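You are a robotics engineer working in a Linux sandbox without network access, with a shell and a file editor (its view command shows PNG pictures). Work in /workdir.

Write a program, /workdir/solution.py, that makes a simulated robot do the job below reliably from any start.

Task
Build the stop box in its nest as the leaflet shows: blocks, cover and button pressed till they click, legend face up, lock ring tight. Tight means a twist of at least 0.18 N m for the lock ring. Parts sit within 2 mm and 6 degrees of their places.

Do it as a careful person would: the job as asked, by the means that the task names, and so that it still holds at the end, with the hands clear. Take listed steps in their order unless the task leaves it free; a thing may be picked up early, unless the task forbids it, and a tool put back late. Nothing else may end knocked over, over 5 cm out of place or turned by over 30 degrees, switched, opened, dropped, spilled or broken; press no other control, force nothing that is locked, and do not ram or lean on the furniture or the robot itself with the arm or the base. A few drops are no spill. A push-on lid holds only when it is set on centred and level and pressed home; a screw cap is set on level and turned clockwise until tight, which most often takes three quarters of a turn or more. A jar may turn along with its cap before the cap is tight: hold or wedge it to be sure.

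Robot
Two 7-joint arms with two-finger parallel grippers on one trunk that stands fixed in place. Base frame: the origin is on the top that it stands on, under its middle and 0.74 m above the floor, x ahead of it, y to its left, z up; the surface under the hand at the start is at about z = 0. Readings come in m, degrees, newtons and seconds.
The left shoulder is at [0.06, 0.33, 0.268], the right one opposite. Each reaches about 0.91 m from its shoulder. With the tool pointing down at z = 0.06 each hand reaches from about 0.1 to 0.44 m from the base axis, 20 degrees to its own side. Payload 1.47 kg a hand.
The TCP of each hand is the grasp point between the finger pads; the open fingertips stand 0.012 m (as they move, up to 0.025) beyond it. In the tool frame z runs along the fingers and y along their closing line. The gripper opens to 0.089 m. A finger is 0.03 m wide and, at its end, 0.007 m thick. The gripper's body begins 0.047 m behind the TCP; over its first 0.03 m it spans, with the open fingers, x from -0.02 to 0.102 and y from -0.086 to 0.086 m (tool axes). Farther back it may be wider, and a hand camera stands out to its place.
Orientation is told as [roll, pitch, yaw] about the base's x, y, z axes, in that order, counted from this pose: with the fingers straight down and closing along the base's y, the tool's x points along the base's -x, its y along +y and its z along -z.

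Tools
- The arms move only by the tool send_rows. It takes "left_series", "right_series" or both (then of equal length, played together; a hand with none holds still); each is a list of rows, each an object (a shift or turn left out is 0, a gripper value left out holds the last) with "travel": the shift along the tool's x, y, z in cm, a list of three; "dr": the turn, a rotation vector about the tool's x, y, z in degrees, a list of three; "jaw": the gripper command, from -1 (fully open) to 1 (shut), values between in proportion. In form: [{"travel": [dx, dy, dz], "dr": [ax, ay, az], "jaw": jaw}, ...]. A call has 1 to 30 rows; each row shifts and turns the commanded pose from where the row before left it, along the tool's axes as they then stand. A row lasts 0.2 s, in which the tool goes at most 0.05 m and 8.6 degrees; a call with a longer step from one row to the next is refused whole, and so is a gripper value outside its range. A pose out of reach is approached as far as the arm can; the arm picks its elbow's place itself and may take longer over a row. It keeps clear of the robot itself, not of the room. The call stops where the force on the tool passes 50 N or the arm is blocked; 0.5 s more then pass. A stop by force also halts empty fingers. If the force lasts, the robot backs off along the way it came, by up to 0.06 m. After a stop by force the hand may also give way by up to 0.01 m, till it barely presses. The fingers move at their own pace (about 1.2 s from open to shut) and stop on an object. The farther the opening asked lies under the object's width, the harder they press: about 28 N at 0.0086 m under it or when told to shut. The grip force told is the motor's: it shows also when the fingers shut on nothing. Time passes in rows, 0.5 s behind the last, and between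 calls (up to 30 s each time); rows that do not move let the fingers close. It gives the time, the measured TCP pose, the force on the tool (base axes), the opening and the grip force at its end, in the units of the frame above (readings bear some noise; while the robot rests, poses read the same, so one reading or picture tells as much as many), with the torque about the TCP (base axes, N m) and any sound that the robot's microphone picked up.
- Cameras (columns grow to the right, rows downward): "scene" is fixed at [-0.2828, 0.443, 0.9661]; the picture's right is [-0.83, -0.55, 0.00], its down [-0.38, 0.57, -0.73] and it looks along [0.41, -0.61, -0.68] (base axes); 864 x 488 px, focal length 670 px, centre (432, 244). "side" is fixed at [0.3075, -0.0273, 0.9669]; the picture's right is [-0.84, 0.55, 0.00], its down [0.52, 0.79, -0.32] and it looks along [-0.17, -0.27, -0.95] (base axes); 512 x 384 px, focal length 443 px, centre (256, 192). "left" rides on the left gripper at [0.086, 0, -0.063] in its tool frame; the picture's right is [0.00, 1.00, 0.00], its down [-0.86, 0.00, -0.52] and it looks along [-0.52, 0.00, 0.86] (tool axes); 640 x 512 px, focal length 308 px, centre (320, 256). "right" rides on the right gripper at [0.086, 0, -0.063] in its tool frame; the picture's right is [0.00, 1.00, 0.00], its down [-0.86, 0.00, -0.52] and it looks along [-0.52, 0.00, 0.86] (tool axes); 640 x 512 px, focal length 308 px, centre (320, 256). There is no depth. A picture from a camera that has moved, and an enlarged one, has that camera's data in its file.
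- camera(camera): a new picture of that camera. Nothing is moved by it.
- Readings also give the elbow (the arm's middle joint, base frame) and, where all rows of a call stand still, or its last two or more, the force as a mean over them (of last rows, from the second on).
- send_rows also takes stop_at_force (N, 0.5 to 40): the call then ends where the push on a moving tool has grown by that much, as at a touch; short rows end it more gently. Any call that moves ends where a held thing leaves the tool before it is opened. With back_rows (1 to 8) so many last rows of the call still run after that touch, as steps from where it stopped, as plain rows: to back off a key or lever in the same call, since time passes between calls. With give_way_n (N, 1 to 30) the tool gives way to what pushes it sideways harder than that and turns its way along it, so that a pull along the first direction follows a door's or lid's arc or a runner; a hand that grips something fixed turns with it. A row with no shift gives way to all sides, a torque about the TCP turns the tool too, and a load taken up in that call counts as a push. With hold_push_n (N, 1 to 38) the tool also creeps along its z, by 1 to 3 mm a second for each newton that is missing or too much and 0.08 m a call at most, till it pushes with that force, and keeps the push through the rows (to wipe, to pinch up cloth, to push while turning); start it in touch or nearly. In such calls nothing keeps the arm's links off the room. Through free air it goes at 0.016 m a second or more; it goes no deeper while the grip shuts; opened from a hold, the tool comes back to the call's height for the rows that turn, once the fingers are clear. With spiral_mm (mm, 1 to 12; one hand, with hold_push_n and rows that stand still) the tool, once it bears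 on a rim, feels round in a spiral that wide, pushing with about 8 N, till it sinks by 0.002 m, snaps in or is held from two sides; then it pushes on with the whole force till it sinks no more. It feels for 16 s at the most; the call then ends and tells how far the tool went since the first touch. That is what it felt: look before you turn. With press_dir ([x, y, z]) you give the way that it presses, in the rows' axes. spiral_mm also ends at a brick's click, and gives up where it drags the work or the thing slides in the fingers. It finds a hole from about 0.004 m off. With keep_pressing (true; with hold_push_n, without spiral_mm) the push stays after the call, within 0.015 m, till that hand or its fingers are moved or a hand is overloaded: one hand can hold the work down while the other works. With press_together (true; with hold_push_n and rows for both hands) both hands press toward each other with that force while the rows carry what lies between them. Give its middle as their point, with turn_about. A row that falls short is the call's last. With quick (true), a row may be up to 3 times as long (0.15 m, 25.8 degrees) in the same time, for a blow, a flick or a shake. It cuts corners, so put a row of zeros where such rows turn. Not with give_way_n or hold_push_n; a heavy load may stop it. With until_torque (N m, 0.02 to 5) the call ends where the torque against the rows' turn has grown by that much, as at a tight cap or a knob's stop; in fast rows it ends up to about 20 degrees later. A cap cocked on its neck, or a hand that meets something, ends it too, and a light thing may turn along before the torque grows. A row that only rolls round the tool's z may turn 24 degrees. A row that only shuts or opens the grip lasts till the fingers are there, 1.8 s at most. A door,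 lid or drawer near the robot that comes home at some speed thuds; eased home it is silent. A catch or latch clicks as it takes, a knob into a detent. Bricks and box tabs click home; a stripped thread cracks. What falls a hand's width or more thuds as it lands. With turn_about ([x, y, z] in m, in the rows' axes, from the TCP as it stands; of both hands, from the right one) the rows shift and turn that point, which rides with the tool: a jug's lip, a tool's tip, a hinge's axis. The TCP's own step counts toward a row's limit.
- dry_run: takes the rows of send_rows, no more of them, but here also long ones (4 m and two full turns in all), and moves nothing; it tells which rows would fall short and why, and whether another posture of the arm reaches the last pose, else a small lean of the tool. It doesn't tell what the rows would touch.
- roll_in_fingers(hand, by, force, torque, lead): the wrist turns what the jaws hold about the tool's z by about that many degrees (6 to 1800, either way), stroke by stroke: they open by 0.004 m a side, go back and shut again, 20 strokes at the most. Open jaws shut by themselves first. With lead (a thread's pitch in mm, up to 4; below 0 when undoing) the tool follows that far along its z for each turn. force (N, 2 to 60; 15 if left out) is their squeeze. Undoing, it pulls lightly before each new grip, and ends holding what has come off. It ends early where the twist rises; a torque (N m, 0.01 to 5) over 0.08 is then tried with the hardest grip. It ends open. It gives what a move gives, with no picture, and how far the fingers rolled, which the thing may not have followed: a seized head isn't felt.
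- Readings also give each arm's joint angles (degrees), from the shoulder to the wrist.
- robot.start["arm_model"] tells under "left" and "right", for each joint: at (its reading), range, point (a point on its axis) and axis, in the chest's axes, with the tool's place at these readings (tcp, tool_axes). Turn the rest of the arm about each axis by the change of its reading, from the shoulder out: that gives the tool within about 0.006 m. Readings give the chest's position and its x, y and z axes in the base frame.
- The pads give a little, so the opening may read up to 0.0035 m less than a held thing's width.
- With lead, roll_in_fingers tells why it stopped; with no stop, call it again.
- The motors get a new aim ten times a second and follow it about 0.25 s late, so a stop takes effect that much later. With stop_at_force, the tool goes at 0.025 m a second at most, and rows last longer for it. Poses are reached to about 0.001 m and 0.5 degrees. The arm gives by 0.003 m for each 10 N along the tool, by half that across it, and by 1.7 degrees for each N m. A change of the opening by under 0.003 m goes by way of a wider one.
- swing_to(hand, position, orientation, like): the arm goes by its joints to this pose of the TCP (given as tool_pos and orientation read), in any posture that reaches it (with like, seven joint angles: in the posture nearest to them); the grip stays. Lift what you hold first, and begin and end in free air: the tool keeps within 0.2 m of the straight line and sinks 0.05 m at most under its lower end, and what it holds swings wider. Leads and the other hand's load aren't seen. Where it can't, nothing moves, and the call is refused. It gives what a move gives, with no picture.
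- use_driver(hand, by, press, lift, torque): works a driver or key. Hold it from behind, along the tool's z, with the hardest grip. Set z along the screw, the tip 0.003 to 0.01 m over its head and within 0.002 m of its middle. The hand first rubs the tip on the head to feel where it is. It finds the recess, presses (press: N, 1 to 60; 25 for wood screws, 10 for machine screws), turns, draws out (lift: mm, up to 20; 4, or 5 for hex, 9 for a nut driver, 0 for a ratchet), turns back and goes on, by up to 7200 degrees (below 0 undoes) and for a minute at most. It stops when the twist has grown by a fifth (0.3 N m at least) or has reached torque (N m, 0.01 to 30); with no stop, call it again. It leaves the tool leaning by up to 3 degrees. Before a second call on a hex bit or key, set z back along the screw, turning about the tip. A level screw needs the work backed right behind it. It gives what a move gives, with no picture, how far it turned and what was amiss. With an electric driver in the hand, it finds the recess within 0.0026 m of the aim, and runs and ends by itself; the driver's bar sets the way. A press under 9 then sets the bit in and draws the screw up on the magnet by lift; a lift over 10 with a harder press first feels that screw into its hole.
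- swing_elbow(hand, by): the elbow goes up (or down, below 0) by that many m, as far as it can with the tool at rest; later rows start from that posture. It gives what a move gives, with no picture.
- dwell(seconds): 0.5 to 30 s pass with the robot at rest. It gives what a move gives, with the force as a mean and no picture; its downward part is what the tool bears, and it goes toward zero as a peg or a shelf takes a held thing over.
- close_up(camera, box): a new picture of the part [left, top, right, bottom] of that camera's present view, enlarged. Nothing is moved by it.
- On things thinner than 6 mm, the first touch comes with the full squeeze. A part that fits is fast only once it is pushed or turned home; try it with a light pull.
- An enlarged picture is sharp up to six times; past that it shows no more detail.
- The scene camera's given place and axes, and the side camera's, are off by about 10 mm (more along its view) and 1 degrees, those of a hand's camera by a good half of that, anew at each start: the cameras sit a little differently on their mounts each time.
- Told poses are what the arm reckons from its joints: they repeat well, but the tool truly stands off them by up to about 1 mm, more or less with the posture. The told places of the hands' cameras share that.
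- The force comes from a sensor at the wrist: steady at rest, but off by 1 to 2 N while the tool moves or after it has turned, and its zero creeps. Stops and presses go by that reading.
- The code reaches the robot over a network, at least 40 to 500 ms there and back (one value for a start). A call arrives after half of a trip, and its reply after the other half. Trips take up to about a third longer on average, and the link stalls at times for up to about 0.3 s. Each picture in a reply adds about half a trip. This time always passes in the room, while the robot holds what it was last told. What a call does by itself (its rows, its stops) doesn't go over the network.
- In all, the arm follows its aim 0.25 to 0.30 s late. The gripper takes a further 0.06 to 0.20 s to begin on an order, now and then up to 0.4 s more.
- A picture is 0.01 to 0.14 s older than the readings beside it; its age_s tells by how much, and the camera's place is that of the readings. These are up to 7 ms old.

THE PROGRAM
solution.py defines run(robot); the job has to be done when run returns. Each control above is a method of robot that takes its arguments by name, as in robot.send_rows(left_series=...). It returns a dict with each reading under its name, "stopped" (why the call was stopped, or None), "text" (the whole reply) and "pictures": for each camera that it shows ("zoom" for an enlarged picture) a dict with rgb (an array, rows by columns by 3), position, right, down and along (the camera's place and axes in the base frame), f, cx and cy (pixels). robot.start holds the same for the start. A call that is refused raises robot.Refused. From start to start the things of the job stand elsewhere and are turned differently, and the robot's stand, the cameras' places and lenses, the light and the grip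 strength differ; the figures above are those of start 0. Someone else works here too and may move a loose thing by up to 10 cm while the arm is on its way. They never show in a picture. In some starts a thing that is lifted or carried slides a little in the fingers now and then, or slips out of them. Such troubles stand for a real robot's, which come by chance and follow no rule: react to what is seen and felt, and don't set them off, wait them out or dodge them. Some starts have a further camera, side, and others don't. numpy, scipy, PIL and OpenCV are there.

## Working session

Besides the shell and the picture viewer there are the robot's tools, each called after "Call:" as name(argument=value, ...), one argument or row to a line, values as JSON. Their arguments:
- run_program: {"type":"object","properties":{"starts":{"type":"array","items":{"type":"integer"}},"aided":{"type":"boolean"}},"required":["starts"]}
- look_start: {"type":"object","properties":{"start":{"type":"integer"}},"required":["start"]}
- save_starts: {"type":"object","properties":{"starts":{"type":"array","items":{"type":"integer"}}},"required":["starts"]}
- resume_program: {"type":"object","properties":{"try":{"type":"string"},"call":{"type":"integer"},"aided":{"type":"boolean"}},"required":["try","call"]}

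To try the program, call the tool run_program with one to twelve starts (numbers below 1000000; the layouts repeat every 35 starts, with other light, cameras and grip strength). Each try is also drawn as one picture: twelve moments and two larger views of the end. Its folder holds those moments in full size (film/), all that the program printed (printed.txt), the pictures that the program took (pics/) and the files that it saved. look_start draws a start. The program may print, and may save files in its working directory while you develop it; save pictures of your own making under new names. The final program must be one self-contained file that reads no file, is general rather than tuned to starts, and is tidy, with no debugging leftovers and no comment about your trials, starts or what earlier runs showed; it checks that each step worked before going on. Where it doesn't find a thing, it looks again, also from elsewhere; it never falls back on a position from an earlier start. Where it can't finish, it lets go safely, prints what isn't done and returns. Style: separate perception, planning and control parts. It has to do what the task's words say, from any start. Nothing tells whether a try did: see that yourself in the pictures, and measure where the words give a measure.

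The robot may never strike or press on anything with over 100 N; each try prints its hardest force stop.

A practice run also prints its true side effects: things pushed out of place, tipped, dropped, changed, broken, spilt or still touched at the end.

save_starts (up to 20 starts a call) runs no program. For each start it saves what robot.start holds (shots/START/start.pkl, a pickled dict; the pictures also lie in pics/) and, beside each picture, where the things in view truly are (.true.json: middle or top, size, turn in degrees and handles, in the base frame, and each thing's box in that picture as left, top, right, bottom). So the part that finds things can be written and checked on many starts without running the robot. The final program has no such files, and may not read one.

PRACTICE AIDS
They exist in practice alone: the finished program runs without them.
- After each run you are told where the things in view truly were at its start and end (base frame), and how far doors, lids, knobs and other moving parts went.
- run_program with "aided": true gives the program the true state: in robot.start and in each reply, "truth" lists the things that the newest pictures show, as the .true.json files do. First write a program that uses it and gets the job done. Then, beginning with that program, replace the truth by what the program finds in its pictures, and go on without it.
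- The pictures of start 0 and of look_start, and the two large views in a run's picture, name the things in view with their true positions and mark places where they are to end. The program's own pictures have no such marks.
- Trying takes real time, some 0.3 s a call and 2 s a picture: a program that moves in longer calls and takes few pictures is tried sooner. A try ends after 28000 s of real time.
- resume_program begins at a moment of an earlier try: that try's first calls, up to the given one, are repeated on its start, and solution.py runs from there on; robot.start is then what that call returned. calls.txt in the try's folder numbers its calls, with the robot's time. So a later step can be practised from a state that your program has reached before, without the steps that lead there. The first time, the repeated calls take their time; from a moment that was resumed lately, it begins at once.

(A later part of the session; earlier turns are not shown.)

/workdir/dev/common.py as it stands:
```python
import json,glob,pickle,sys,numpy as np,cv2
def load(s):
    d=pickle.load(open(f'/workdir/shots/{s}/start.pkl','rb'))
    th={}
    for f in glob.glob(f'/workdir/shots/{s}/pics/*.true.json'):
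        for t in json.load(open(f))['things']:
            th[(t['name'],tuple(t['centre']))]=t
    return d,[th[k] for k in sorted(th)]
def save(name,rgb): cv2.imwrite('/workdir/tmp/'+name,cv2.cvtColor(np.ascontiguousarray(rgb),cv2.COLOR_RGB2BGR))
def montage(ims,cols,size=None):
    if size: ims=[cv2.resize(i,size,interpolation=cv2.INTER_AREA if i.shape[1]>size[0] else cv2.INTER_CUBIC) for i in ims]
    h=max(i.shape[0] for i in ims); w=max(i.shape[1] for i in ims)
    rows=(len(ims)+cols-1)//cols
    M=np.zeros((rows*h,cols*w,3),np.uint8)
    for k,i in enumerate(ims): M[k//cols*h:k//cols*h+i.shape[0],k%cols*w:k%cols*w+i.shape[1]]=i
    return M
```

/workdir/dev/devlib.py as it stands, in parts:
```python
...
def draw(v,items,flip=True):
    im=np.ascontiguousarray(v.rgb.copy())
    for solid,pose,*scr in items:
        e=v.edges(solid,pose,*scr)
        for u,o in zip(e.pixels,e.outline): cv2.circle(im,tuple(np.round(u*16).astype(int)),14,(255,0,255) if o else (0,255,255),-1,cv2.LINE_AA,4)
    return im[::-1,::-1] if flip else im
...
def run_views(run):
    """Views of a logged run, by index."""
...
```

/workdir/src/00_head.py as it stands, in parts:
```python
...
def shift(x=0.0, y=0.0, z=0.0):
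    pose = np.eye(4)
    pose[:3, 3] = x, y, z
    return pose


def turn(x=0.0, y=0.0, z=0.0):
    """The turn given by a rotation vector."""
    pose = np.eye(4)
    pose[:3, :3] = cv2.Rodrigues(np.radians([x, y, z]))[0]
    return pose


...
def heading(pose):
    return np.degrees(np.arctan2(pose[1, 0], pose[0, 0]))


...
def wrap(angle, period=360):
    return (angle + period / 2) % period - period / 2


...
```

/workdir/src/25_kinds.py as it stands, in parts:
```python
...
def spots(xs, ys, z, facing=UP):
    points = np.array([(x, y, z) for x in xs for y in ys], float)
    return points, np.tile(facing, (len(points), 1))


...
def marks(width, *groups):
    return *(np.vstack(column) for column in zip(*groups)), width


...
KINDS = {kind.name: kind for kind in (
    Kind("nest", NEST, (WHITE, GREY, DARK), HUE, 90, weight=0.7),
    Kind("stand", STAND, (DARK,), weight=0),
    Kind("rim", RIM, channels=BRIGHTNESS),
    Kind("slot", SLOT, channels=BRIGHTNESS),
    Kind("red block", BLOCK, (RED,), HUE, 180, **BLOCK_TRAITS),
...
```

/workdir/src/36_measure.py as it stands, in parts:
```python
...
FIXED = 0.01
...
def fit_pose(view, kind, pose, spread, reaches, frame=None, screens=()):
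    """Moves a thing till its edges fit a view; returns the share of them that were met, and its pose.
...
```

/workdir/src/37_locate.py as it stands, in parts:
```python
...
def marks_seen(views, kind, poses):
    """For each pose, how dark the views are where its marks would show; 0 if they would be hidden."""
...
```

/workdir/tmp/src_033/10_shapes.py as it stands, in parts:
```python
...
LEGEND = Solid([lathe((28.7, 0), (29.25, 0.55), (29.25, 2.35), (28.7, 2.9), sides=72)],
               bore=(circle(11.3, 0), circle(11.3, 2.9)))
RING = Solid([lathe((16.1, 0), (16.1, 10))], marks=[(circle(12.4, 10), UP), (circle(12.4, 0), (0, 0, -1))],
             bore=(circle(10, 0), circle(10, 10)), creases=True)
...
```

```bash
cd /workdir; grep -B8 -A3 "MISHAP the legend" runs/038_start73/log.txt | cut -c1-160; grep "^locate legend" runs/038_start73/log.txt; echo; grep -h "^fit legend" runs/038*/log.txt | tail -50 | awk '{print}' | sed 's/  */ /g' | head -50; echo; grep -h -B3 "^AIMERR" runs/03[4-8]*/log.txt | grep "^truth" | awk '{for(i=1;i<=NF;i++) if($i=="tilt") t=$(i+1); if (t>1) print}' | cut -c1-110; grep "truth ring\|MISHAP" runs/038_start{86,67}/log.txt | cut -c1-150
```

```text
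    329.6 r send_ 19 [ 283.5 -114.6   84.    45.2] F [-0.1 -0.5  0.6] tz 0.01 gap 57.7 23.8 J [-16   1 160  -1] stopped in row 19 (right hand): the force on the
insert [0 0] short by 3.1
    330.9 r send_ 1 [ 283.5 -114.6   83.9   45.2] F [-0.1 -0.1 -0.2] tz 0.0 gap 69.6 0.0 J [-16   1 160  -1]
    332.2 r send_ 3 [ 282.8 -115.3  128.    45.2] F [-0.2 -0.3 -0.3] tz 0.0 gap 69.6 0.1 J [-23   1 157  -2]
view 34
truth legend err [ 0.51  0.11 -0.55] yaw -0.0 tilt 0 lean 0.0 [0.062, 0.065]
fit legend [-2.52 -0.63 -1.45  0.   -0.   -0.  ] 0.95
   marks 0.49 lean 0
MISHAP the legend is not seen on its seat
LEAD legend [ 283.51 -114.89   63.45]
    334.2 r send_ 1 [ 283.1 -115.1  149.6   45.2] F [-0.1  0.  -0.1] tz -0.01 gap 69.6 0.1 J [-26   1 155  -2]
    335.9 r send_ 1 [ 283.1 -115.1  149.5   45.2] F [-0.1  0.1 -0.2] tz 0.0 gap 88.9 0.1 J [-26   1 155  -2]
locate legend 1.13 flat 0.40 [ 282.7  -114.99   62.97] lean 1.4 180.0

fit legend [ 0.12 0.04 0. -0. 0. -0. ] 1.0
fit legend [-0.21 -0.08 -0.35 -0.02 0.43 -0. ] 0.91
fit legend [-1.49 -0.93 -0.54 0. -0. -0. ] 0.77
fit legend [-1.93 -0.08 -0.45 -0. -0. -0. ] 0.89
fit legend [-0.35 0.46 0. -0. 0. -0. ] 1.0
fit legend [-0.02 -0.12 -0.34 -0.14 -0.32 -0. ] 0.93
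fit legend [-1.22 -0.63 -1. 0. -0. 0. ] 0.87
fit legend [-0.89 -0.69 -0.21 -0. -0. 0. ] 0.85
fit legend [-0.14 0.01 -0. 0. -0. 0. ] 1.0
fit legend [ 0.1 -0.45 1.16 0.49 -0.27 0. ] 0.85
fit legend [ 0.1 0.06 -0.06 0.29 -0.3 0. ] 0.91
fit legend [-0.36 -0.51 -0.35 0. -0. 0. ] 0.68
fit legend [-0.8 -0.05 -0.47 -0. -0. -0. ] 0.89
fit legend [-0.32 0.89 0.01 0. 0. -0. ] 0.86
fit legend [-0.1 -0.08 -0. 0. -0. -0. ] 1.0
fit legend [-0.14 -0.07 -0.48 -0.31 0.2 -0. ] 0.94
fit legend [-0.62 0.04 0.31 0. 0. 0. ] 0.79
fit legend [ 0.07 0.01 0.33 0. -0. 0. ] 0.9
fit legend [-0.4 0.36 -0. 0. -0. 0. ] 1.0
fit legend [-0.13 -0.62 -0.2 -0.01 -0. 0. ] 0.89
fit legend [-2.52 -0.63 -1.45 0. -0. -0. ] 0.95
fit legend [-2.23 -0.31 -1.22 0. -0. -0. ] 0.8
fit legend [-0.02 -0.12 -0. -0. -0. 0. ] 1.0
fit legend [-0.16 -0.14 -0.78 0.27 0.34 -0. ] 0.92
fit legend [-0.92 0.12 -0.2 0. 0. 0. ] 0.88
fit legend [-1.68 0.41 -0.57 -0. -0. 0. ] 0.83
fit legend [ 0.44 0.29 0. -0. 0. -0. ] 1.0
fit legend [-0.03 -0.02 -0.33 -0.32 -0. -0. ] 0.96
fit legend [-0.58 -1. -0.78 0. -0. -0. ] 0.87
fit legend [-0.4 -0.65 -0.98 0. -0. 0. ] 0.92
fit legend [ 0.09 0.04 -0. 0. -0. -0. ] 1.0
fit legend [ 0.02 -1.08 0.43 0.34 -0.52 0.01] 0.95
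fit legend [-0.51 -0.81 -0.88 0. -0. -0. ] 0.87
fit legend [-0.36 -0.73 -1.05 0. -0. 0. ] 0.89
fit legend [-0.49 0.19 -0. 0. -0. -0. ] 1.0
fit legend [-0.12 0.46 -0.2 0.31 0.16 -0. ] 0.91
fit legend [-1.71 0.28 -0.61 0. -0. 0. ] 0.95
fit legend [-0.72 -0.3 -0.22 -0. -0. -0. ] 0.87
fit legend [-0.16 0.29 -0. 0. -0. -0. ] 1.0
fit legend [-0.13 0.22 -0.6 -0.22 0.09 -0. ] 0.9
fit legend [-1.55 -1.65 -1.02 0. -0. 0. ] 0.94
fit legend [-1.15 -1.62 -0.63 0. -0. -0. ] 0.79

truth button err [-0.87  0.48 -0.35] yaw 176.0 tilt 2 lean 0.5 [0.105, 0.135]
truth gland err [ 0.64 -0.4  -0.  ] yaw 0.3 tilt 7 lean 7.4 [0.062, 0.087]
truth ring err [-1.53  0.66  0.  ] yaw 147.8 tilt 180 lean 0.1 [0.098, 0.108]
truth gland err [-0.   -0.2   0.13] yaw -0.4 tilt 26 lean 26.5 [0.046, 0.08]
truth legend err [-0.82 -0.29 -0.61] yaw -3.0 tilt 2 lean 0.6 [0.095, 0.1]
runs/038_start86/log.txt:MISHAP the red block slipped out of the fingers
runs/038_start86/log.txt:truth ring err [ 0.04 -0.73 -0.  ] yaw -45.0 tilt 0 lean 0.0 [0.0, 0.01]
runs/038_start86/log.txt:MISHAP the ring slipped out of the fingers
runs/038_start86/log.txt:truth ring err [-0.82  0.82 -0.  ] yaw 89.7 tilt 0 lean 0.0 [0.0, 0.01]
runs/038_start86/log.txt:truth ring err [-1.68  1.14 -0.  ] yaw 89.7 tilt 0 lean 0.0 [0.0, 0.01]
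runs/038_start86/log.txt:truth ring err [-0.64  0.77  1.06] yaw 89.9 tilt 0 lean 0.3 [0.098, 0.109]
runs/038_start86/log.txt:truth ring err [-1.11  0.37  0.  ] yaw -105.1 tilt 0 lean 0.0 [0.074, 0.084]
runs/038_start86/log.txt:truth ring err [-1.11  0.37  0.  ] yaw -97.1 tilt 0 lean 0.0 [0.065, 0.075]
runs/038_start67/log.txt:MISHAP the red block slipped out of the fingers
runs/038_start67/log.txt:truth ring err [ 0.01 -0.   -0.  ] yaw -84.0 tilt 0 lean 0.0 [0.0, 0.01]
runs/038_start67/log.txt:MISHAP the ring slipped out of the fingers
runs/038_start67/log.txt:truth ring err [ 0.44 -0.15 -0.  ] yaw -101.9 tilt 0 lean 0.0 [0.0, 0.01]
runs/038_start67/log.txt:truth ring err [ 0.04 -0.46 -0.  ] yaw -101.9 tilt 0 lean 0.0 [0.0, 0.01]
runs/038_start67/log.txt:truth ring err [-0.41 -0.29 -0.27] yaw -102.3 tilt 0 lean 0.1 [0.098, 0.108]
runs/038_start67/log.txt:truth ring err [ 0.3  -0.62  0.  ] yaw -132.0 tilt 0 lean 0.0 [0.074, 0.084]
runs/038_start67/log.txt:truth ring err [ 0.3  -0.62  0.  ] yaw -124.0 tilt 0 lean 0.0 [0.065, 0.075]
```

```bash
cd /workdir/dev; grep -h "^lettering" ../runs/03[58]*/log.txt | awk '{printf "%.2f %.1f | ", $2, $3}'; echo; cat > /tmp/v.py <<'E'
from devlib import *
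import builtins
note=print
V,get=run_views('038_start73')
ims=[]
for i in (34,):
    v=get(i); name,T=v.info['items'][0]
    ims.append(draw(v,[(LEGEND,T)]))
    ims.append(draw(v,[(LEGEND,shift(-2.52,-.63,-1.45)@T)]))
    ims.append(np.ascontiguousarray(v.rgb[::-1,::-1]))
save('o.png',montage(ims,3,(640,512)))
E
PYTHONPATH=.:$PYTHONPATH python3 /tmp/v.py; grep -n "^LEGEND\|^COVER" -A4 ../src/10_shapes.py; sed -n '/^class Sight/,$p' ../src/20_view.py; grep -n "^HUE\|^BRIGHTNESS" ../src/*.py
```

```text
0.32 -89.0 | 0.29 -88.8 | 0.38 -87.9 | 0.39 -86.9 | 0.33 -88.3 | 0.28 -88.1 | 0.36 -89.0 | 0.33 -89.0 | 0.25 -89.0 | 0.33 -91.0 | 0.30 -89.8 | 0.28 -86.0 | 0.35 -90.0 | 0.30 -90.2 | 0.35 -88.0 | 0.25 -89.8 | 0.37 -88.0 | 0.34 -88.1 | 0.32 -88.9 | 0.36 -86.9 | 
116:COVER = Solid([box((-34.15, 34.15), (-34.15, 34.15), (5.2, 33.4), 1.5),
117-               lathe((11.1, 33.4), (11.1, 45.6), (10.1, 47), sides=32)],
118-              blanks=[lathe((5, 47), (5, 61), sides=12)])
119:LEGEND = Solid([lathe((28.7, 0), (29.25, 0.55), (29.25, 2.35), (28.7, 2.9), sides=72)],
120-               bore=(circle(11.3, 0), circle(11.3, 2.9)))
121-RING = Solid([lathe((16.1, 0), (16.1, 10))], marks=[(circle(12.4, 10), UP), (circle(12.4, 0), (0, 0, -1))],
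122-             bore=(circle(10, 0), circle(10, 10)), creases=True)
123-BUTTON = Solid([lathe((20.2, 12.5), (20.2, 21.5), (15, 26.5), (8, 27.7), (2, 28), sides=64),
class Sight:
    """A solid in a view; place gives its pose in the camera's frame from the unknowns of a fit."""
    view: View
    solid: Solid
    place: object
    channels: np.ndarray
    screens: tuple = ()
    slack: float = 0.12


def fit_edges(sights, spread, reaches, start=None):
    """Finds the unknowns that lay the solids' edges on those of the pictures.

    spread is how far each unknown is expected from zero, reaches how far (mm) edges are sought in each
    round. Returns the unknowns and, for each sight, the share of its edges that were met.
    """
    spread = np.asarray(spread, float)
    unknowns = np.zeros(len(spread)) if start is None else np.array(start, float)

    def measure(sight, reach):
        pose = sight.view.pose @ sight.place(unknowns)
        edges = sight.view.edges(sight.solid, pose, sight.screens)
        if len(edges.points) < 8:
            return None
        scale = sight.view.scale(moved(pose, sight.solid.middle))
        offsets, found = find_edges(sight.view, edges, reach * scale, sight.channels)
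        return sight, edges, offsets, found, scale

    for reach in reaches:
        slopes, misses = [np.zeros((0, len(spread)))], [np.zeros(0)]
        for sight, edges, offsets, found, scale in filter(None, (measure(sight, reach) for sight in sights)):
            tolerance = max(reach * scale / 3, sight.slack * scale, 0.5)
            nudged = [sight.view.pixels(moved(sight.place(unknowns + nudge), edges.points)) - edges.pixels
                      for nudge in 0.01 * np.eye(len(spread))]
            slopes.append((nudged * edges.normals).sum(2).T[found] / 0.01 / tolerance)
            misses.append(offsets[found] / tolerance)
        slopes, misses, step = np.vstack(slopes), np.concatenate(misses), np.zeros(len(spread))
        for _ in range(15):
            weighted = slopes.T * 0.25 / (1 + (misses - slopes @ step) ** 2)
            step = np.linalg.solve(weighted @ slopes + np.diag(spread ** -2.0),
                                   weighted @ misses - unknowns / spread ** 2)
        unknowns = unknowns + step
    shares = []
    for sight in sights:
        target = measure(sight, 0.6)
        shares.append(np.mean(target[3] & (np.abs(target[2]) < 0.35 * target[4] + 0.5)) if target else 0.0)
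    return unknowns, shares


../src/20_view.py:5:BRIGHTNESS = np.full((1, 3), 0.577, np.float32)
../src/20_view.py:6:HUE = np.array([(1, -1, 0), (0.5, 0.5, -1), (0.12, 0.12, 0.12)], np.float32)
```

View /workdir/tmp/o.png

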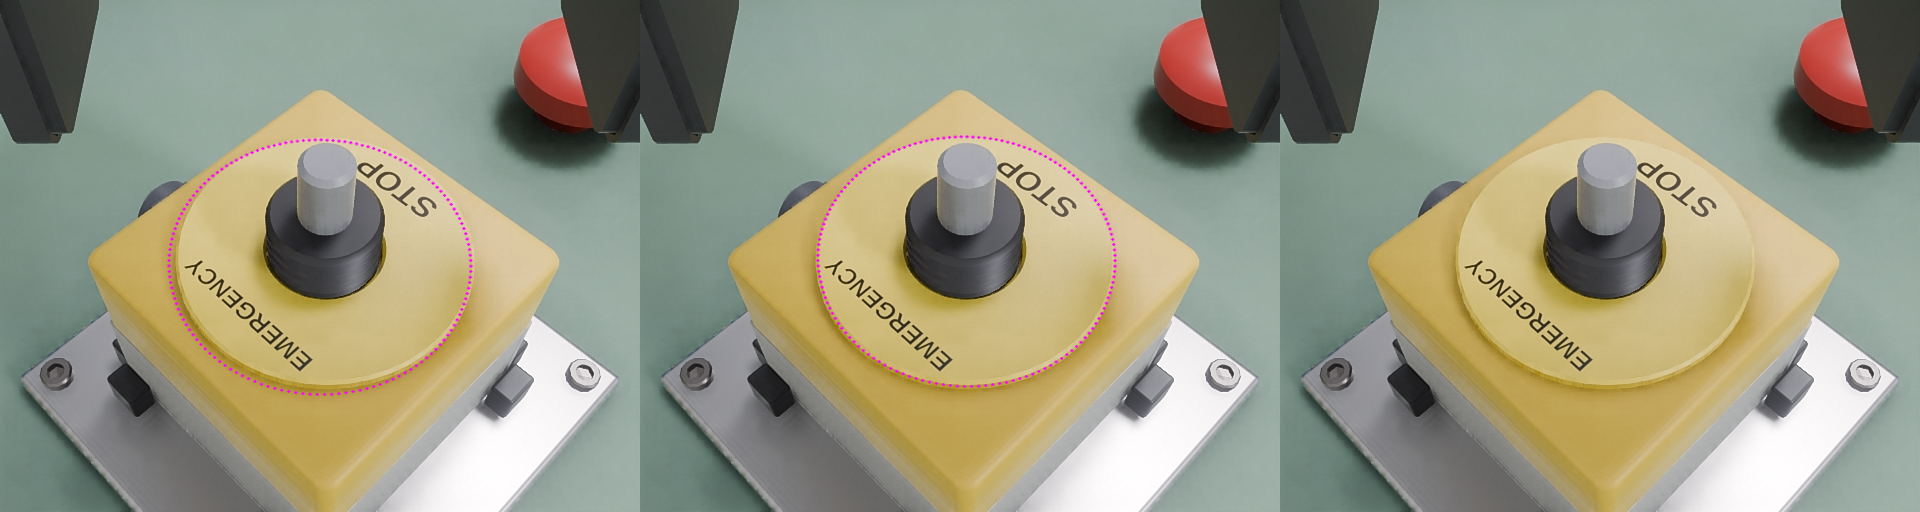

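```bash
cd /workdir/dev; cat y4.py | head -40; grep -c "^lettering" ../runs/03[58]*/log.txt | grep -v ":1$"; grep -A12 "^lettering 0.28.* -86" ../runs/038*/log.txt | cut -c1-190
```

```text
from devlib import *
k=KINDS['legend']; R={}
A=np.arange(-20,20.1,1)
for run in sorted(os.path.basename(p) for p in glob.glob('/workdir/runs/03[03]_*')):
    if run[-2:] in('51','38'): continue
    V,get=run_views(run); T=None
    for i,x in enumerate(V):
        for n,P in x.get('items',[]):
            if n=='legend' and abs(P[2,3]-62)<1: T=P
            if T is not None and (n=='legend' or n=='ring' and abs(P[2,3]-74)<1):
                v=get(i); sh,Q=fit_pose(v,k,T,(1.5,1.5,.5,FIXED,FIXED,FIXED),(3,2,1.2,.7,.4),screens=[(KINDS[n].solid,P)] if n!='legend' else ())
                m=marks_seen([v],k,[Q@turn(z=a) for a in A])
                for s in (0.01,1,2,3,4):
                    R.setdefault(s,[]).append(heading(Q)+A[ndimage.gaussian_filter1d(m,s,mode='nearest').argmax()])
for s,r in R.items(): print(s,np.mean(r),np.std(r),np.min(r),np.max(r))
../runs/035_start73/log.txt:0
../runs/035_start81/log.txt:0
../runs/035_start97/log.txt:0
../runs/038_start66/log.txt:0
../runs/038_start71/log.txt:2
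../runs/038_start81/log.txt:0
```

```bash
cd /workdir/dev; grep -A14 "^lettering" ../runs/038_start71/log.txt | cut -c1-150 | head -32; cat > y5.py <<'E'
from devlib import *
import re
note=lambda *a: None
k=KINDS['legend']; R={}
A=np.arange(-20,20.1,.5)
rows=[]
for run in sorted(os.path.basename(p) for p in glob.glob('/workdir/runs/03[458]_*')):
    L=open(f'/workdir/runs/{run}/log.txt').read().split('\n'); V,get=run_views(run); vi=None
    for l in L:
        if l.startswith('view '): vi=int(l.split()[1])
        if l.startswith('lettering'):
            x=V[vi]; tr=[t for t in x['truth'] or [] if 'legend' in t['name']]
            seats=[P for y in V[:vi] for n,P in y.get('items',[]) if n=='legend' and abs(P[2,3]-62)<.01]
            if not tr or not seats: continue
            T=seats[-1]; v=get(vi); ring=[(RING,T@shift(z=12))]
            out=[]
            for zs in (.01,.4,2):
                sh,Q=fit_pose(v,k,T,(1.5,1.5,zs,FIXED,FIXED,FIXED),(2,1.2,.7,.4),screens=ring)
                m=marks_seen([v],k,[Q@turn(z=a) for a in A])
                out.append(heading(Q)+A[ndimage.gaussian_filter1d(m,6,mode='nearest').argmax()]-tr[0]['yaw'])
            rows.append(out); print(run,vi,tr[0]['yaw'],round(heading(T),1),round(wrap(heading(v.tool)-heading(T))),np.array(out))
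rows=np.array(rows); print(rows.mean(0),rows.std(0))
E
PYTHONPATH=.:$PYTHONPATH python3 y5.py
```

```text
lettering 0.28079742193222046 -85.99558477488705
    483.5 r send_ 1 [ 334.1 -364.3  150.1   -7.6] F [ 0.3  0.  -0.1] tz -0.01 gap 68.8 0.1 J [-34   1 161   0]
    484.3 r swing 0 [ 334.  -364.4  149.9   -5.2] F [ 0.2 -0.1  0.1] tz -0.01 gap 68.8 0.0 J [-34   1 161  -2]
    485.3 r send_ 2 [ 333.5 -365.3  107.5   -5.2] F [ 0.1 -0.3  0.2] tz 0.0 gap 68.8 0.0 J [-28   1 164  -2]
    487.0 r send_ 5 [ 333.4 -365.1   82.9   -5.3] F [-0.2 -0.2  0.1] tz -0.01 gap 68.8 0.1 J [-23   1 166  -2]
    488.1 r send_ 1 [ 334.5 -365.5   83.9   -5.1] F [ 0.4 -2.5  1.9] tz 0.07 gap 58.0 10.7 J [-23   1 166  -2]
    488.9 r send_ 1 [ 334.2 -364.7   83.9   -9.2] F [1.1 0.2 2.3] tz 0.01 gap 58.0 9.4 J [-23   2 166   2]
    489.9 r send_ 1 [ 333.1 -365.    82.6   -9.2] F [ 0.4 -0.2 -0.4] tz 0.0 gap 69.2 0.1 J [-23   2 167   2]
    491.2 r send_ 3 [ 333.3 -364.5  149.9   -9.2] F [ 0.1  0.1 -0.1] tz 0.0 gap 69.2 0.0 J [-34   1 161   2]
    492.9 r swing 0 [ 333.6 -364.6  149.9  -57.2] F [0.4 0.2 0.1] tz 0.0 gap 69.2 0.1 J [-34   1 161  50]
    493.7 r send_ 1 [ 334.1 -364.9  145.4  -57.1] F [ 0.2  0.1 -0.1] tz 0.01 gap 69.2 0.1 J [-33   1 161  50]
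view 50
fit legend [-0.32  0.89  0.01  0.    0.   -0.  ] 0.86
   marks 0.35 lean 0
lettering 0.34680062532424927 -89.99559024228047
    494.9 r send_ 1 [ 333.9 -364.8  149.2  -57.1] F [ 0.1  0.1 -0.2] tz 0.0 gap 69.2 0.0 J [-34   1 161  50]
    496.2 r send_ 1 [ 333.7 -364.9  150.2  -57.1] F [ 0.1  0.1 -0.2] tz 0.01 gap 44.5 0.0 J [-34   1 161  50]
    500.1 r swing 0 [ 333.8 -364.6  149.5  100.5] F [0.4 0.3 0.2] tz 0.0 gap 44.5 0.0 J [ -34    0  161 -108]
    500.9 r send_ 1 [ 333.4 -365.1  125.5  100.5] F [0.6 0.1 0.3] tz 0.01 gap 44.5 0.1 J [ -31    0  163 -108]
    502.5 r send_ 5 [ 333.9 -364.8  100.7  100.5] F [0.  0.1 0.1] tz 0.0 gap 44.5 0.0 J [ -27   -1  165 -108]
    503.7 r send_ 1 [ 333.7 -364.9  100.7  100.4] F [-0.7 -0.6  0.3] tz -0.02 gap 32.9 8.3 J [ -27   -1  165 -108]
    506.9 r send_ 9 [ 333.3 -365.    99.9 -115.5] F [-0.5  0.   0.3] tz 0.02 gap 32.9 8.7 J [-34  43 164  85]
    508.1 r send_ 1 [ 333.3 -365.    99.8 -115.5] F [0.1 0.2 0. ] tz 0.0 gap 44.5 0.1 J [-34  43 164  85]
    510.5 r send_ 9 [ 333.9 -364.6   99.2  101.1] F [ 0.  -0.2  0. ] tz -0.01 gap 44.5 0.0 J [ -26    0  166 -108]
    511.3 r send_ 1 [ 333.8 -364.7   99.2  100.7] F [ 0.   0.  -0.2] tz -0.01 gap 44.5 0.1 J [ -26    0  166 -108]
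    513.0 r send_ 1 [ 333.4 -364.8   99.2  100.8] F [-0.5 -0.1  0. ] tz 0.0 gap 32.9 8.3 J [ -26    0  166 -108]
    516.0 r send_ 9 [ 333.3 -365.1   98.4 -115.5] F [-1.5 -0.3  0.7] tz 0.03 gap 32.9 8.9 J [-34  43 164  85]
    517.2 r send_ 1 [ 333.7 -365.1   98.6 -115.5] F [0.2 0.  0.1] tz 0.0 gap 44.5 0.0 J [-34  43 164  85]
    519.5 r send_ 9 [ 333.7 -364.8   98.8  101. ] F [ 0.1 -0.1 -0.2] tz 0.0 gap 44.5 0.0 J [ -26   -1  166 -108]
034_start17 40 -90.0 -90.0 83 [0.54 0.54 0.54]
034_start19 39 -90.0 -90.1 83 [-0.12  0.88  0.88]
034_start20 52 -90.0 -90.1 83 [0.93 0.93 0.93]
034_start31 109 -91.0 -89.9 133 [2.59 2.09 1.59]
034_start32 42 -90.0 -89.9 83 [0.56 0.56 0.56]
034_start34 56 -88.0 -89.8 83 [0.72 0.72 0.72]
034_start36 50 -89.0 -89.9 83 [0.09 0.59 0.59]
034_start38 52 -91.0 -90.0 134 [1.51 1.51 1.01]
034_start46 49 -90.0 -89.9 83 [0.56 1.06 1.06]
034_start49 46 -90.0 -89.8 133 [2.17 1.67 1.67]
034_start51 39 -90.0 -90.0 134 [1.04 1.04 1.04]
034_start66 41 -91.0 -89.9 134 [2.07 1.57 1.57]
035_start103 56 -90.0 -90.0 83 [0.03 0.53 0.53]
035_start17 44 -90.0 -89.8 82 [1.16 1.16 1.16]
035_start31 48 -90.0 -89.9 133 [2.63 2.13 1.63]Traceback (most recent call last):
  File "/workdir/dev/y5.py", line 8, in <module>
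    L=open(f'/workdir/runs/{run}/log.txt').read().split('\n'); V,get=run_views(run); vi=None
                                                                     ~~~~~~~~~^^^^^
  File "/workdir/dev/devlib.py", line 56, in run_views
    d=f'/workdir/runs/{run}'; V=pickle.load(open(d+'/views.pkl','rb'))
                                            ~~~~^^^^^^^^^^^^^^^^^^^^^
FileNotFoundError: [Errno 2] No such file or directory: '/workdir/runs/035_start73/views.pkl'
```

```bash
cd /workdir/dev; cat > y5.py <<'E'
from devlib import *
import re
note=lambda *a: None
k=KINDS['legend']; R={}
A=np.arange(-20,20.1,.5)
rows=[]
def M(a,b): return marks(1.5, spots(np.arange(-15, 16, 2)+a, (20.5, 22), 2.9), spots(np.arange(-9, 10, 2)+b, (-21.5, -18.5), 2.9))
opts=[(0,0),(.5,0),(-.5,0),(0,.5),(0,-.5),(-.5,.5),(.5,-.5)]
for run in sorted(os.path.basename(p) for p in glob.glob('/workdir/runs/03[458]_*')):
    if not os.path.exists(f'/workdir/runs/{run}/views.pkl'): continue
    L=open(f'/workdir/runs/{run}/log.txt').read().split('\n'); V,get=run_views(run); vi=None
    for l in L:
        if l.startswith('view '): vi=int(l.split()[1])
        if l.startswith('lettering'):
            x=V[vi]; tr=[t for t in x['truth'] or [] if 'legend' in t['name']]
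            seats=[P for y in V[:vi] for n,P in y.get('items',[]) if n=='legend' and abs(P[2,3]-62)<.01]
            if not tr or not seats: continue
            T=seats[-1]; v=get(vi); ring=[(RING,T@shift(z=12))]
            out=[]
            sh,Q=fit_pose(v,k,T,(1.5,1.5,2,FIXED,FIXED,FIXED),(2,1.2,.7,.4),screens=ring)
            for o in opts:
                k.marks=M(*o)
                m=marks_seen([v],k,[Q@turn(z=a) for a in A])
                out.append(heading(Q)+A[ndimage.gaussian_filter1d(m,6,mode='nearest').argmax()]-tr[0]['yaw'])
            rows.append(out)
rows=np.array(rows); print(len(rows),opts); print(rows.mean(0),rows.std(0),rows.min(0),rows.max(0),sep='\n')
E
PYTHONPATH=.:$PYTHONPATH python3 y5.py
```

```text
32 [(0, 0), (0.5, 0), (-0.5, 0), (0, 0.5), (0, -0.5), (-0.5, 0.5), (0.5, -0.5)]
[1.06 1.55 0.52 0.84 1.19 0.3  1.7 ]
[0.79 0.82 0.94 0.85 0.75 0.93 0.72]
[-1.  -0.5 -1.  -1.  -0.5 -1.5  0. ]
[2.6 3.1 2.6 2.6 2.6 2.1 3.1]
```

```bash
cd /workdir; ls; wc -l src/*.py; cat src/60_hands.py
```

```text
__pycache__
dev
pics
runs
shots
solution.py
src
start0
tmp
   125 src/00_head.py
   151 src/10_shapes.py
   224 src/20_view.py
   131 src/25_kinds.py
    99 src/30_find.py
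    45 src/35_room.py
   162 src/36_measure.py
   205 src/37_locate.py
    69 src/40_chain.py
   255 src/45_plan.py
   153 src/50_arm.py
   313 src/60_hands.py
   303 src/70_job.py
  2235 total
# ======================================================================================
# Control: finding, taking and carrying parts
# ======================================================================================

class Unfinished(Exception):
    """The job cannot go on."""


class Mishap(Exception):
    """A step went wrong in a way that allows another try."""


class Hands:
    """Both arms, what is known of the table, and the part that is being carried."""
    HOVER = 55

    def __init__(self, robot):
        readings = dict(robot.start)
        self.arms = {side: Arm(robot, side, readings) for side in ("right", "left")}
        self.planner = Planner({side: arm.chain for side, arm in self.arms.items()})
        self.arm, self.load = self.arms["right"], None
        self.astray = []  # parts that have to be sought, each where it was last seen

    def start(self):
        for arm in self.arms.values():
            arm.follow(at_height(arm.aim, max(380, arm.aim[2, 3])), step=40)
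        self.arm = self.arms["left"]
        self.use("right")

    def use(self, side):
        """Parks the arm at work if the other one is to take over."""
        parking = PARKING[self.arm.side]
        if self.arm.side != side and distance(self.arm.aim, parking) > 5 and not self.travel(parking):
            raise Unfinished(f"the {self.arm.side} arm did not get out of the way")
        self.arm = self.arms[side]

    def move(self, *poses, **options):
        there = self.arm.follow(*poses, **options)
        self.check_load()
        return there

    def rise(self, by):
        self.move(shift(z=by) @ self.arm.aim, step=15)

    def travel(self, goal, gap=None):
        """Goes to a pose by a low route, or else by a higher one; tells whether it got there."""
        if not self.arm.can_reach(goal):
            note("NO REACH", vec(goal))  #D
            return False
        return any(self.swing_over(goal, gap, heights) for heights in (ROUTE_HEIGHTS, ROUTE_HEIGHTS[2:]))

    def swing_over(self, goal, gap, heights):
        """Rises, swings over and comes down to a pose; tells whether it got there."""
        arm = self.arm
        route = self.planner.route(arm.side, arm.aim, arm.joints, goal, max(arm.gap, gap or 0), self.load, heights)
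        if route is None:
            note("NO ROUTE", vec(arm.aim), vec(goal))  #D
            return False
        if distance(arm.aim, route[0]) > 3 and not self.move(route[0]) and distance(arm.pose, route[0]) > 25:
            return False
        if gap is not None and abs(arm.gap - gap) > 2:
            arm.set_gap(gap)
        for pose in route[1:]:
            there = arm.swing(pose)
            self.check_load()
            if not there:
                return False
        return distance(route[-1], goal) < 0.1 or arm.can_follow(goal) and self.move(goal)

    def check_load(self):
        """Notices a part that has slipped out of the fingers."""
        arm, load = self.arm, self.load
        if load and arm.gap < load.width - 4:
            arm.set_gap(0)
            if arm.gap < 2:
                self.astray.append(self.release(load.width + 4))
                note("SLIPPED", load.kind.name)  #D
                raise Mishap(f"the {load.kind.name} slipped out of the fingers")
            load.width, load.upright = arm.gap, False

    def release(self, gap):
        """Opens the fingers and returns the part as they held it."""
        thing = Thing(self.load.kind, self.arm.pose @ self.load.held)
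        self.arm.set_gap(gap)
        self.load = None
        return thing

    def views_from(self, stations, around=None, radius=0.0):
        self.use("right")
        return [self.arm.look(around, radius) for station in stations if self.travel(station, FULL_GAP)]

    def survey(self, kinds):
        """Finds the nest and the parts and maps the room; returns the pose of the nest."""
        camera, planner = self.arm.camera, self.planner
        views = self.views_from(STATIONS) or [self.arm.look()]
        camera.learn_colours(views)
        nest = self.find_nest(views)
        if nest is None:
            views += self.views_from(MORE_STATIONS)
            nest = self.find_nest(views)
        if nest is None:
            raise Unfinished("the nest was not found")
        planner.fixed = [Thing(KINDS["nest"], nest)]
        planner.loose = find_things(views, kinds, planner.fixed)
        if len(planner.loose) < len(kinds):
            views += self.views_from(MORE_STATIONS)
            planner.loose = find_things(views, kinds, planner.fixed)
        missing = Counter(kinds) - Counter(thing.kind for thing in planner.loose)
        self.astray = [Thing(kind, nest) for kind in missing.elements()]
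        for thing in planner.loose:
            if thing.pose[2, 3] > 10:
                thing.pose = thing.pose @ turn(z=heading(nest))
                planner.fixed.append(Thing(KINDS["stand"], at_height(thing.pose, 0)))
        planner.room = Room(views, planner.fixed + planner.loose)
        log_things(self)  #D
        return nest

    def find_nest(self, views):
        """Looks closely at what seems to be the nest, which also tells how the camera sits on the hand."""
        arm = self.arm
        self.planner.room = Room(views, [])
        for _, nest in sorted(candidates(views, KINDS["nest"]), key=SCORE, reverse=True):
            arm.camera.mount, pose, near = CAMERA_MOUNT, nest.pose, []
            side = arm.chain.bearing(pose) + wrap(heading(pose) - arm.chain.bearing(pose), 90)
            for height, radius, sides in ((200, 85, (side - 90, side + 90)), (62, 70, (side + 90, side - 90))):
                stations = [hand_at(*pose[:2, 3], height, side) for side in sides]
                near += self.views_from(stations, moved(pose, (0, 0, 15)), radius)
                pose, share = calibrate(arm.camera, pose, near, views)
                note("calibrate", share, vec(pose), arm.camera.debug)  #D
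                if share < 0.5 or len(near) < 2:
                    break
                self.planner.room = Room(views, [Thing(nest.kind, pose)])
            else:
                arm.camera.calibrated = True
                return pose
        return None

    def find(self, seated):
        """The next loose part of the kind that is to be seated; one that has gone astray comes first."""
        for lost in [thing for thing in self.astray if thing.kind is seated.kind]:
            self.planner.loose.insert(0, self.search(lost, seated))
            self.astray.remove(lost)
            log_things(self)  #D
        return next(thing for thing in self.planner.loose if thing.kind is seated.kind)

    def lose(self, thing):
        self.planner.loose.remove(thing)
        self.astray.append(thing)

    def search(self, lost, seated):
        """Finds a part again. It may lie any way up, and may have dropped onto its seat."""
        planner, kind, finds = self.planner, lost.kind, []
        known = planner.fixed + planner.loose
        last_seen = seated.middle if apart(lost.middle, seated.middle) < 40 else np.r_[lost.middle[:2], 15]
        for point in self.leads(kind, last_seen, known):
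            note("LEAD", kind.name, point)  #D
            close = self.views_from(planner.viewpoints(point, 90, 3), point, kind.solid.radius + 40)
            guesses = [lost.pose, *(perches(seated.pose) if apart(point, seated.middle) < 40 else ())]
            finds.append(locate(close, kind, point, known, guesses))
            score, thing = finds[-1]
            if score > 1.4 or score > 1.1 and is_at(thing, seated.pose):
                break
        score, thing = max(finds, key=SCORE)
        if score < 1.1:
            raise Unfinished(f"the {kind.name} was not found")
        planner.room.forget(thing)
        log_truth(self, kind, thing.pose)  #D
        return thing

    def leads(self, kind, last_seen, known):
        """Points worth a close look: where a part was last seen, then what more and more stations show."""
        room, views, tried = self.planner.room, [], [last_seen]
        yield last_seen
        stations = sorted(STATIONS + MORE_STATIONS, key=lambda station: apart(station[:3, 3], last_seen))
        for station in self.planner.viewpoints(last_seen, 200, 2) + stations:
            views += self.views_from([station])
            for _, point in sorted(strays(views, kind, known), reverse=True,
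                                   key=lambda stray: stray[0] / (100 + apart(stray[1], last_seen))):
                on_table = point[2] < 45 and (room.height_at(point) == 0 or station is stations[-1])
                on_box = apart(point, self.planner.fixed[0].middle) < 70
                if (on_table or on_box) and in_work_area(point) and all(apart(point, other) > 20 for other in tried):
                    tried.append(point)
                    yield point

    def inspect(self, thing):
        """Measures a part from above, and tells whether it lies about where it was."""
        arm = self.arm
        if thing.exact:
            return True
        view = arm.look(thing.middle, thing.kind.solid.radius + 22)
        if arm.camera.calibrated:
            pose = measure_on_table(view, thing)
        else:
            arm.camera.learn_colours([arm.look()])
            score, pose = settle([view], thing.kind, thing.pose)
            pose = thing.pose if score > LEAST_MATCH and distance(pose, thing.pose) < 15 else None
        if pose is not None:
            thing.pose = pose
            log_truth(self, thing.kind, pose)  #D
        return pose is not None

    def reaches(self, grasp):
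        """Whether its arm can come down to a grasp once the other arm is out of the way."""
        self.use(grasp.side)
        return self.arm.can_reach(grasp.tool) and self.arm.can_reach(at_height(grasp.tool, ROUTE_HEIGHTS[0]))

    def approach(self, thing, goal):
        """Brings a hand over a part and returns the grasp that suits it as seen from there."""
        grasp = None
        for _ in range(8):
            earlier = grasp
            grasp = next(filter(self.reaches, islice(self.planner.grasps(thing, goal, earlier), 100)), None)
            if grasp is None:
                if earlier is None:
                    break
                continue
            if earlier and grasp.resembles(earlier):
                return grasp
            note("GRASP", thing.kind.name, grasp.side, vec(thing.pose), "lean %.0f" % lean(thing.pose), "tool", vec(grasp.tool), "tilt %.0f" % (180 - lean(grasp.tool)), grasp.width, grasp.opening, grasp.final, "cost %.0f" % grasp.cost)  #D
            if not (self.travel(grasp.above(self.HOVER), grasp.opening) and self.arm.can_follow(grasp.tool)):
                self.planner.failed.append(grasp)
                grasp = None
            elif not self.inspect(thing):
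                self.lose(thing)
                raise Mishap(f"the {thing.kind.name} is no longer where it was")
        raise Unfinished(f"the {thing.kind.name} is out of reach")

    def reach_round(self, thing, grasp):
        """Lowers the open fingers round a part; round a thin one on the table, they feel for the table."""
        arm = self.arm
        if thing.kind.thin and lowest_of_hand(grasp.tool, grasp.width) < 1:
            arm.follow(grasp.above(self.HOVER), gap=grasp.width + 6)
            if arm.follow(grasp.above(5), step=5, stop_at_force=5):
                arm.follow(grasp.above(-4), step=1, stop_at_force=2)
        else:
            arm.follow(grasp.above(self.HOVER), gap=grasp.opening)
            arm.follow(grasp.tool, step=5, stop_at_force=5)
        return distance(arm.pose, grasp.tool) < 2.5

    def lifts_box(self, weight):
        """Whether the box hangs on the hand, which would otherwise bear that weight; twice felt, 2 mm apart."""
        arm, fixed = self.arm, self.planner.fixed
        limit = weight + 0.3 + 0.45 * sum(thing.kind.weight for thing in fixed)
        if apart(arm.pose[:3, 3], fixed[0].middle) > 70 or arm.weigh() < limit:
            return False
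        note("HEAVY", -arm.reading("contact_force")[2] - weight, limit - weight)  #D
        self.rise(2)
        return arm.weigh() > limit

    def comes_free(self, grasp, weight):
        """Lifts a gripped part a little, and sets it back if something holds it."""
        start = self.arm.aim
        if self.arm.follow(grasp.above(5), step=2.5, stop_at_force=6) and not self.lifts_box(weight):
            return True
        note("NOT FREE")  #D
        self.arm.follow(start, step=2.5, stop_at_force=6)
        return False

    def pick_up(self, thing, goal=None):
        """Takes a part and lifts it; tells whether it is held in such a way that it can be fitted."""
        grasp = self.approach(thing, goal)
        arm = self.arm
        weight = arm.weigh() + thing.kind.weight
        if self.reach_round(thing, grasp):
            arm.set_gap(grasp.width - 10)
            load = Load(thing, grasp, arm.pose, arm.gap)
            if abs(arm.gap - grasp.width) < 3.2 and self.comes_free(grasp, weight):
                self.planner.loose.remove(thing)
                self.load = load
                self.move(grasp.above(self.HOVER), step=15)
                return grasp.final
            arm.set_gap(grasp.opening)
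        arm.follow(grasp.above(self.HOVER), step=15)
        self.planner.failed.append(grasp)
        self.lose(thing)
        raise Mishap(f"the fingers did not get hold of the {thing.kind.name}")

    def put_aside(self):
        """Sets the carried part down on the open table, or else where it was taken from."""
        arm, load = self.arm, self.load
        for tool in self.planner.places(arm.side, load, arm.aim):
            if self.travel(shift(z=45) @ tool) and arm.can_follow(tool):
                if self.move(shift(z=8) @ tool, step=5, stop_at_force=4):
                    self.move(shift(z=-8) @ tool, step=2, stop_at_force=3)
                thing = self.release(load.grasp.opening)
                note("PUT ASIDE", vec(thing.pose), "lean %.0f" % lean(thing.pose), load.upright)  #D
                if load.upright and lean(thing.pose) < 4 and abs(thing.pose[2, 3]) < 4:
                    self.planner.loose.insert(0, Thing(load.kind, stood(thing.pose)))
                else:
                    self.astray.append(thing)
                self.rise(self.HOVER)
                return
        raise Unfinished(f"there is no place to set the {load.kind.name} down")

    def take_for_flipped(self, thing):
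        """Moves a part to the open table. It looks the same either way up, and counts as upside down from now on."""
        self.planner.loose.insert(0, thing)
        self.pick_up(thing)
        self.put_aside()
        for other in self.planner.loose + self.astray:
            if other.kind is thing.kind:
                other.pose, other.exact = other.pose @ thing.kind.flip, True

    def withdraw(self):
        """Leaves the hands empty and clear of everything."""
        try:
            if self.load:
                self.put_aside()
        except (Unfinished, Mishap) as trouble:
            print(f"While letting go: {trouble}.")
        self.arm.follow(at_height(self.arm.aim, max(260, self.arm.aim[2, 3])))
```

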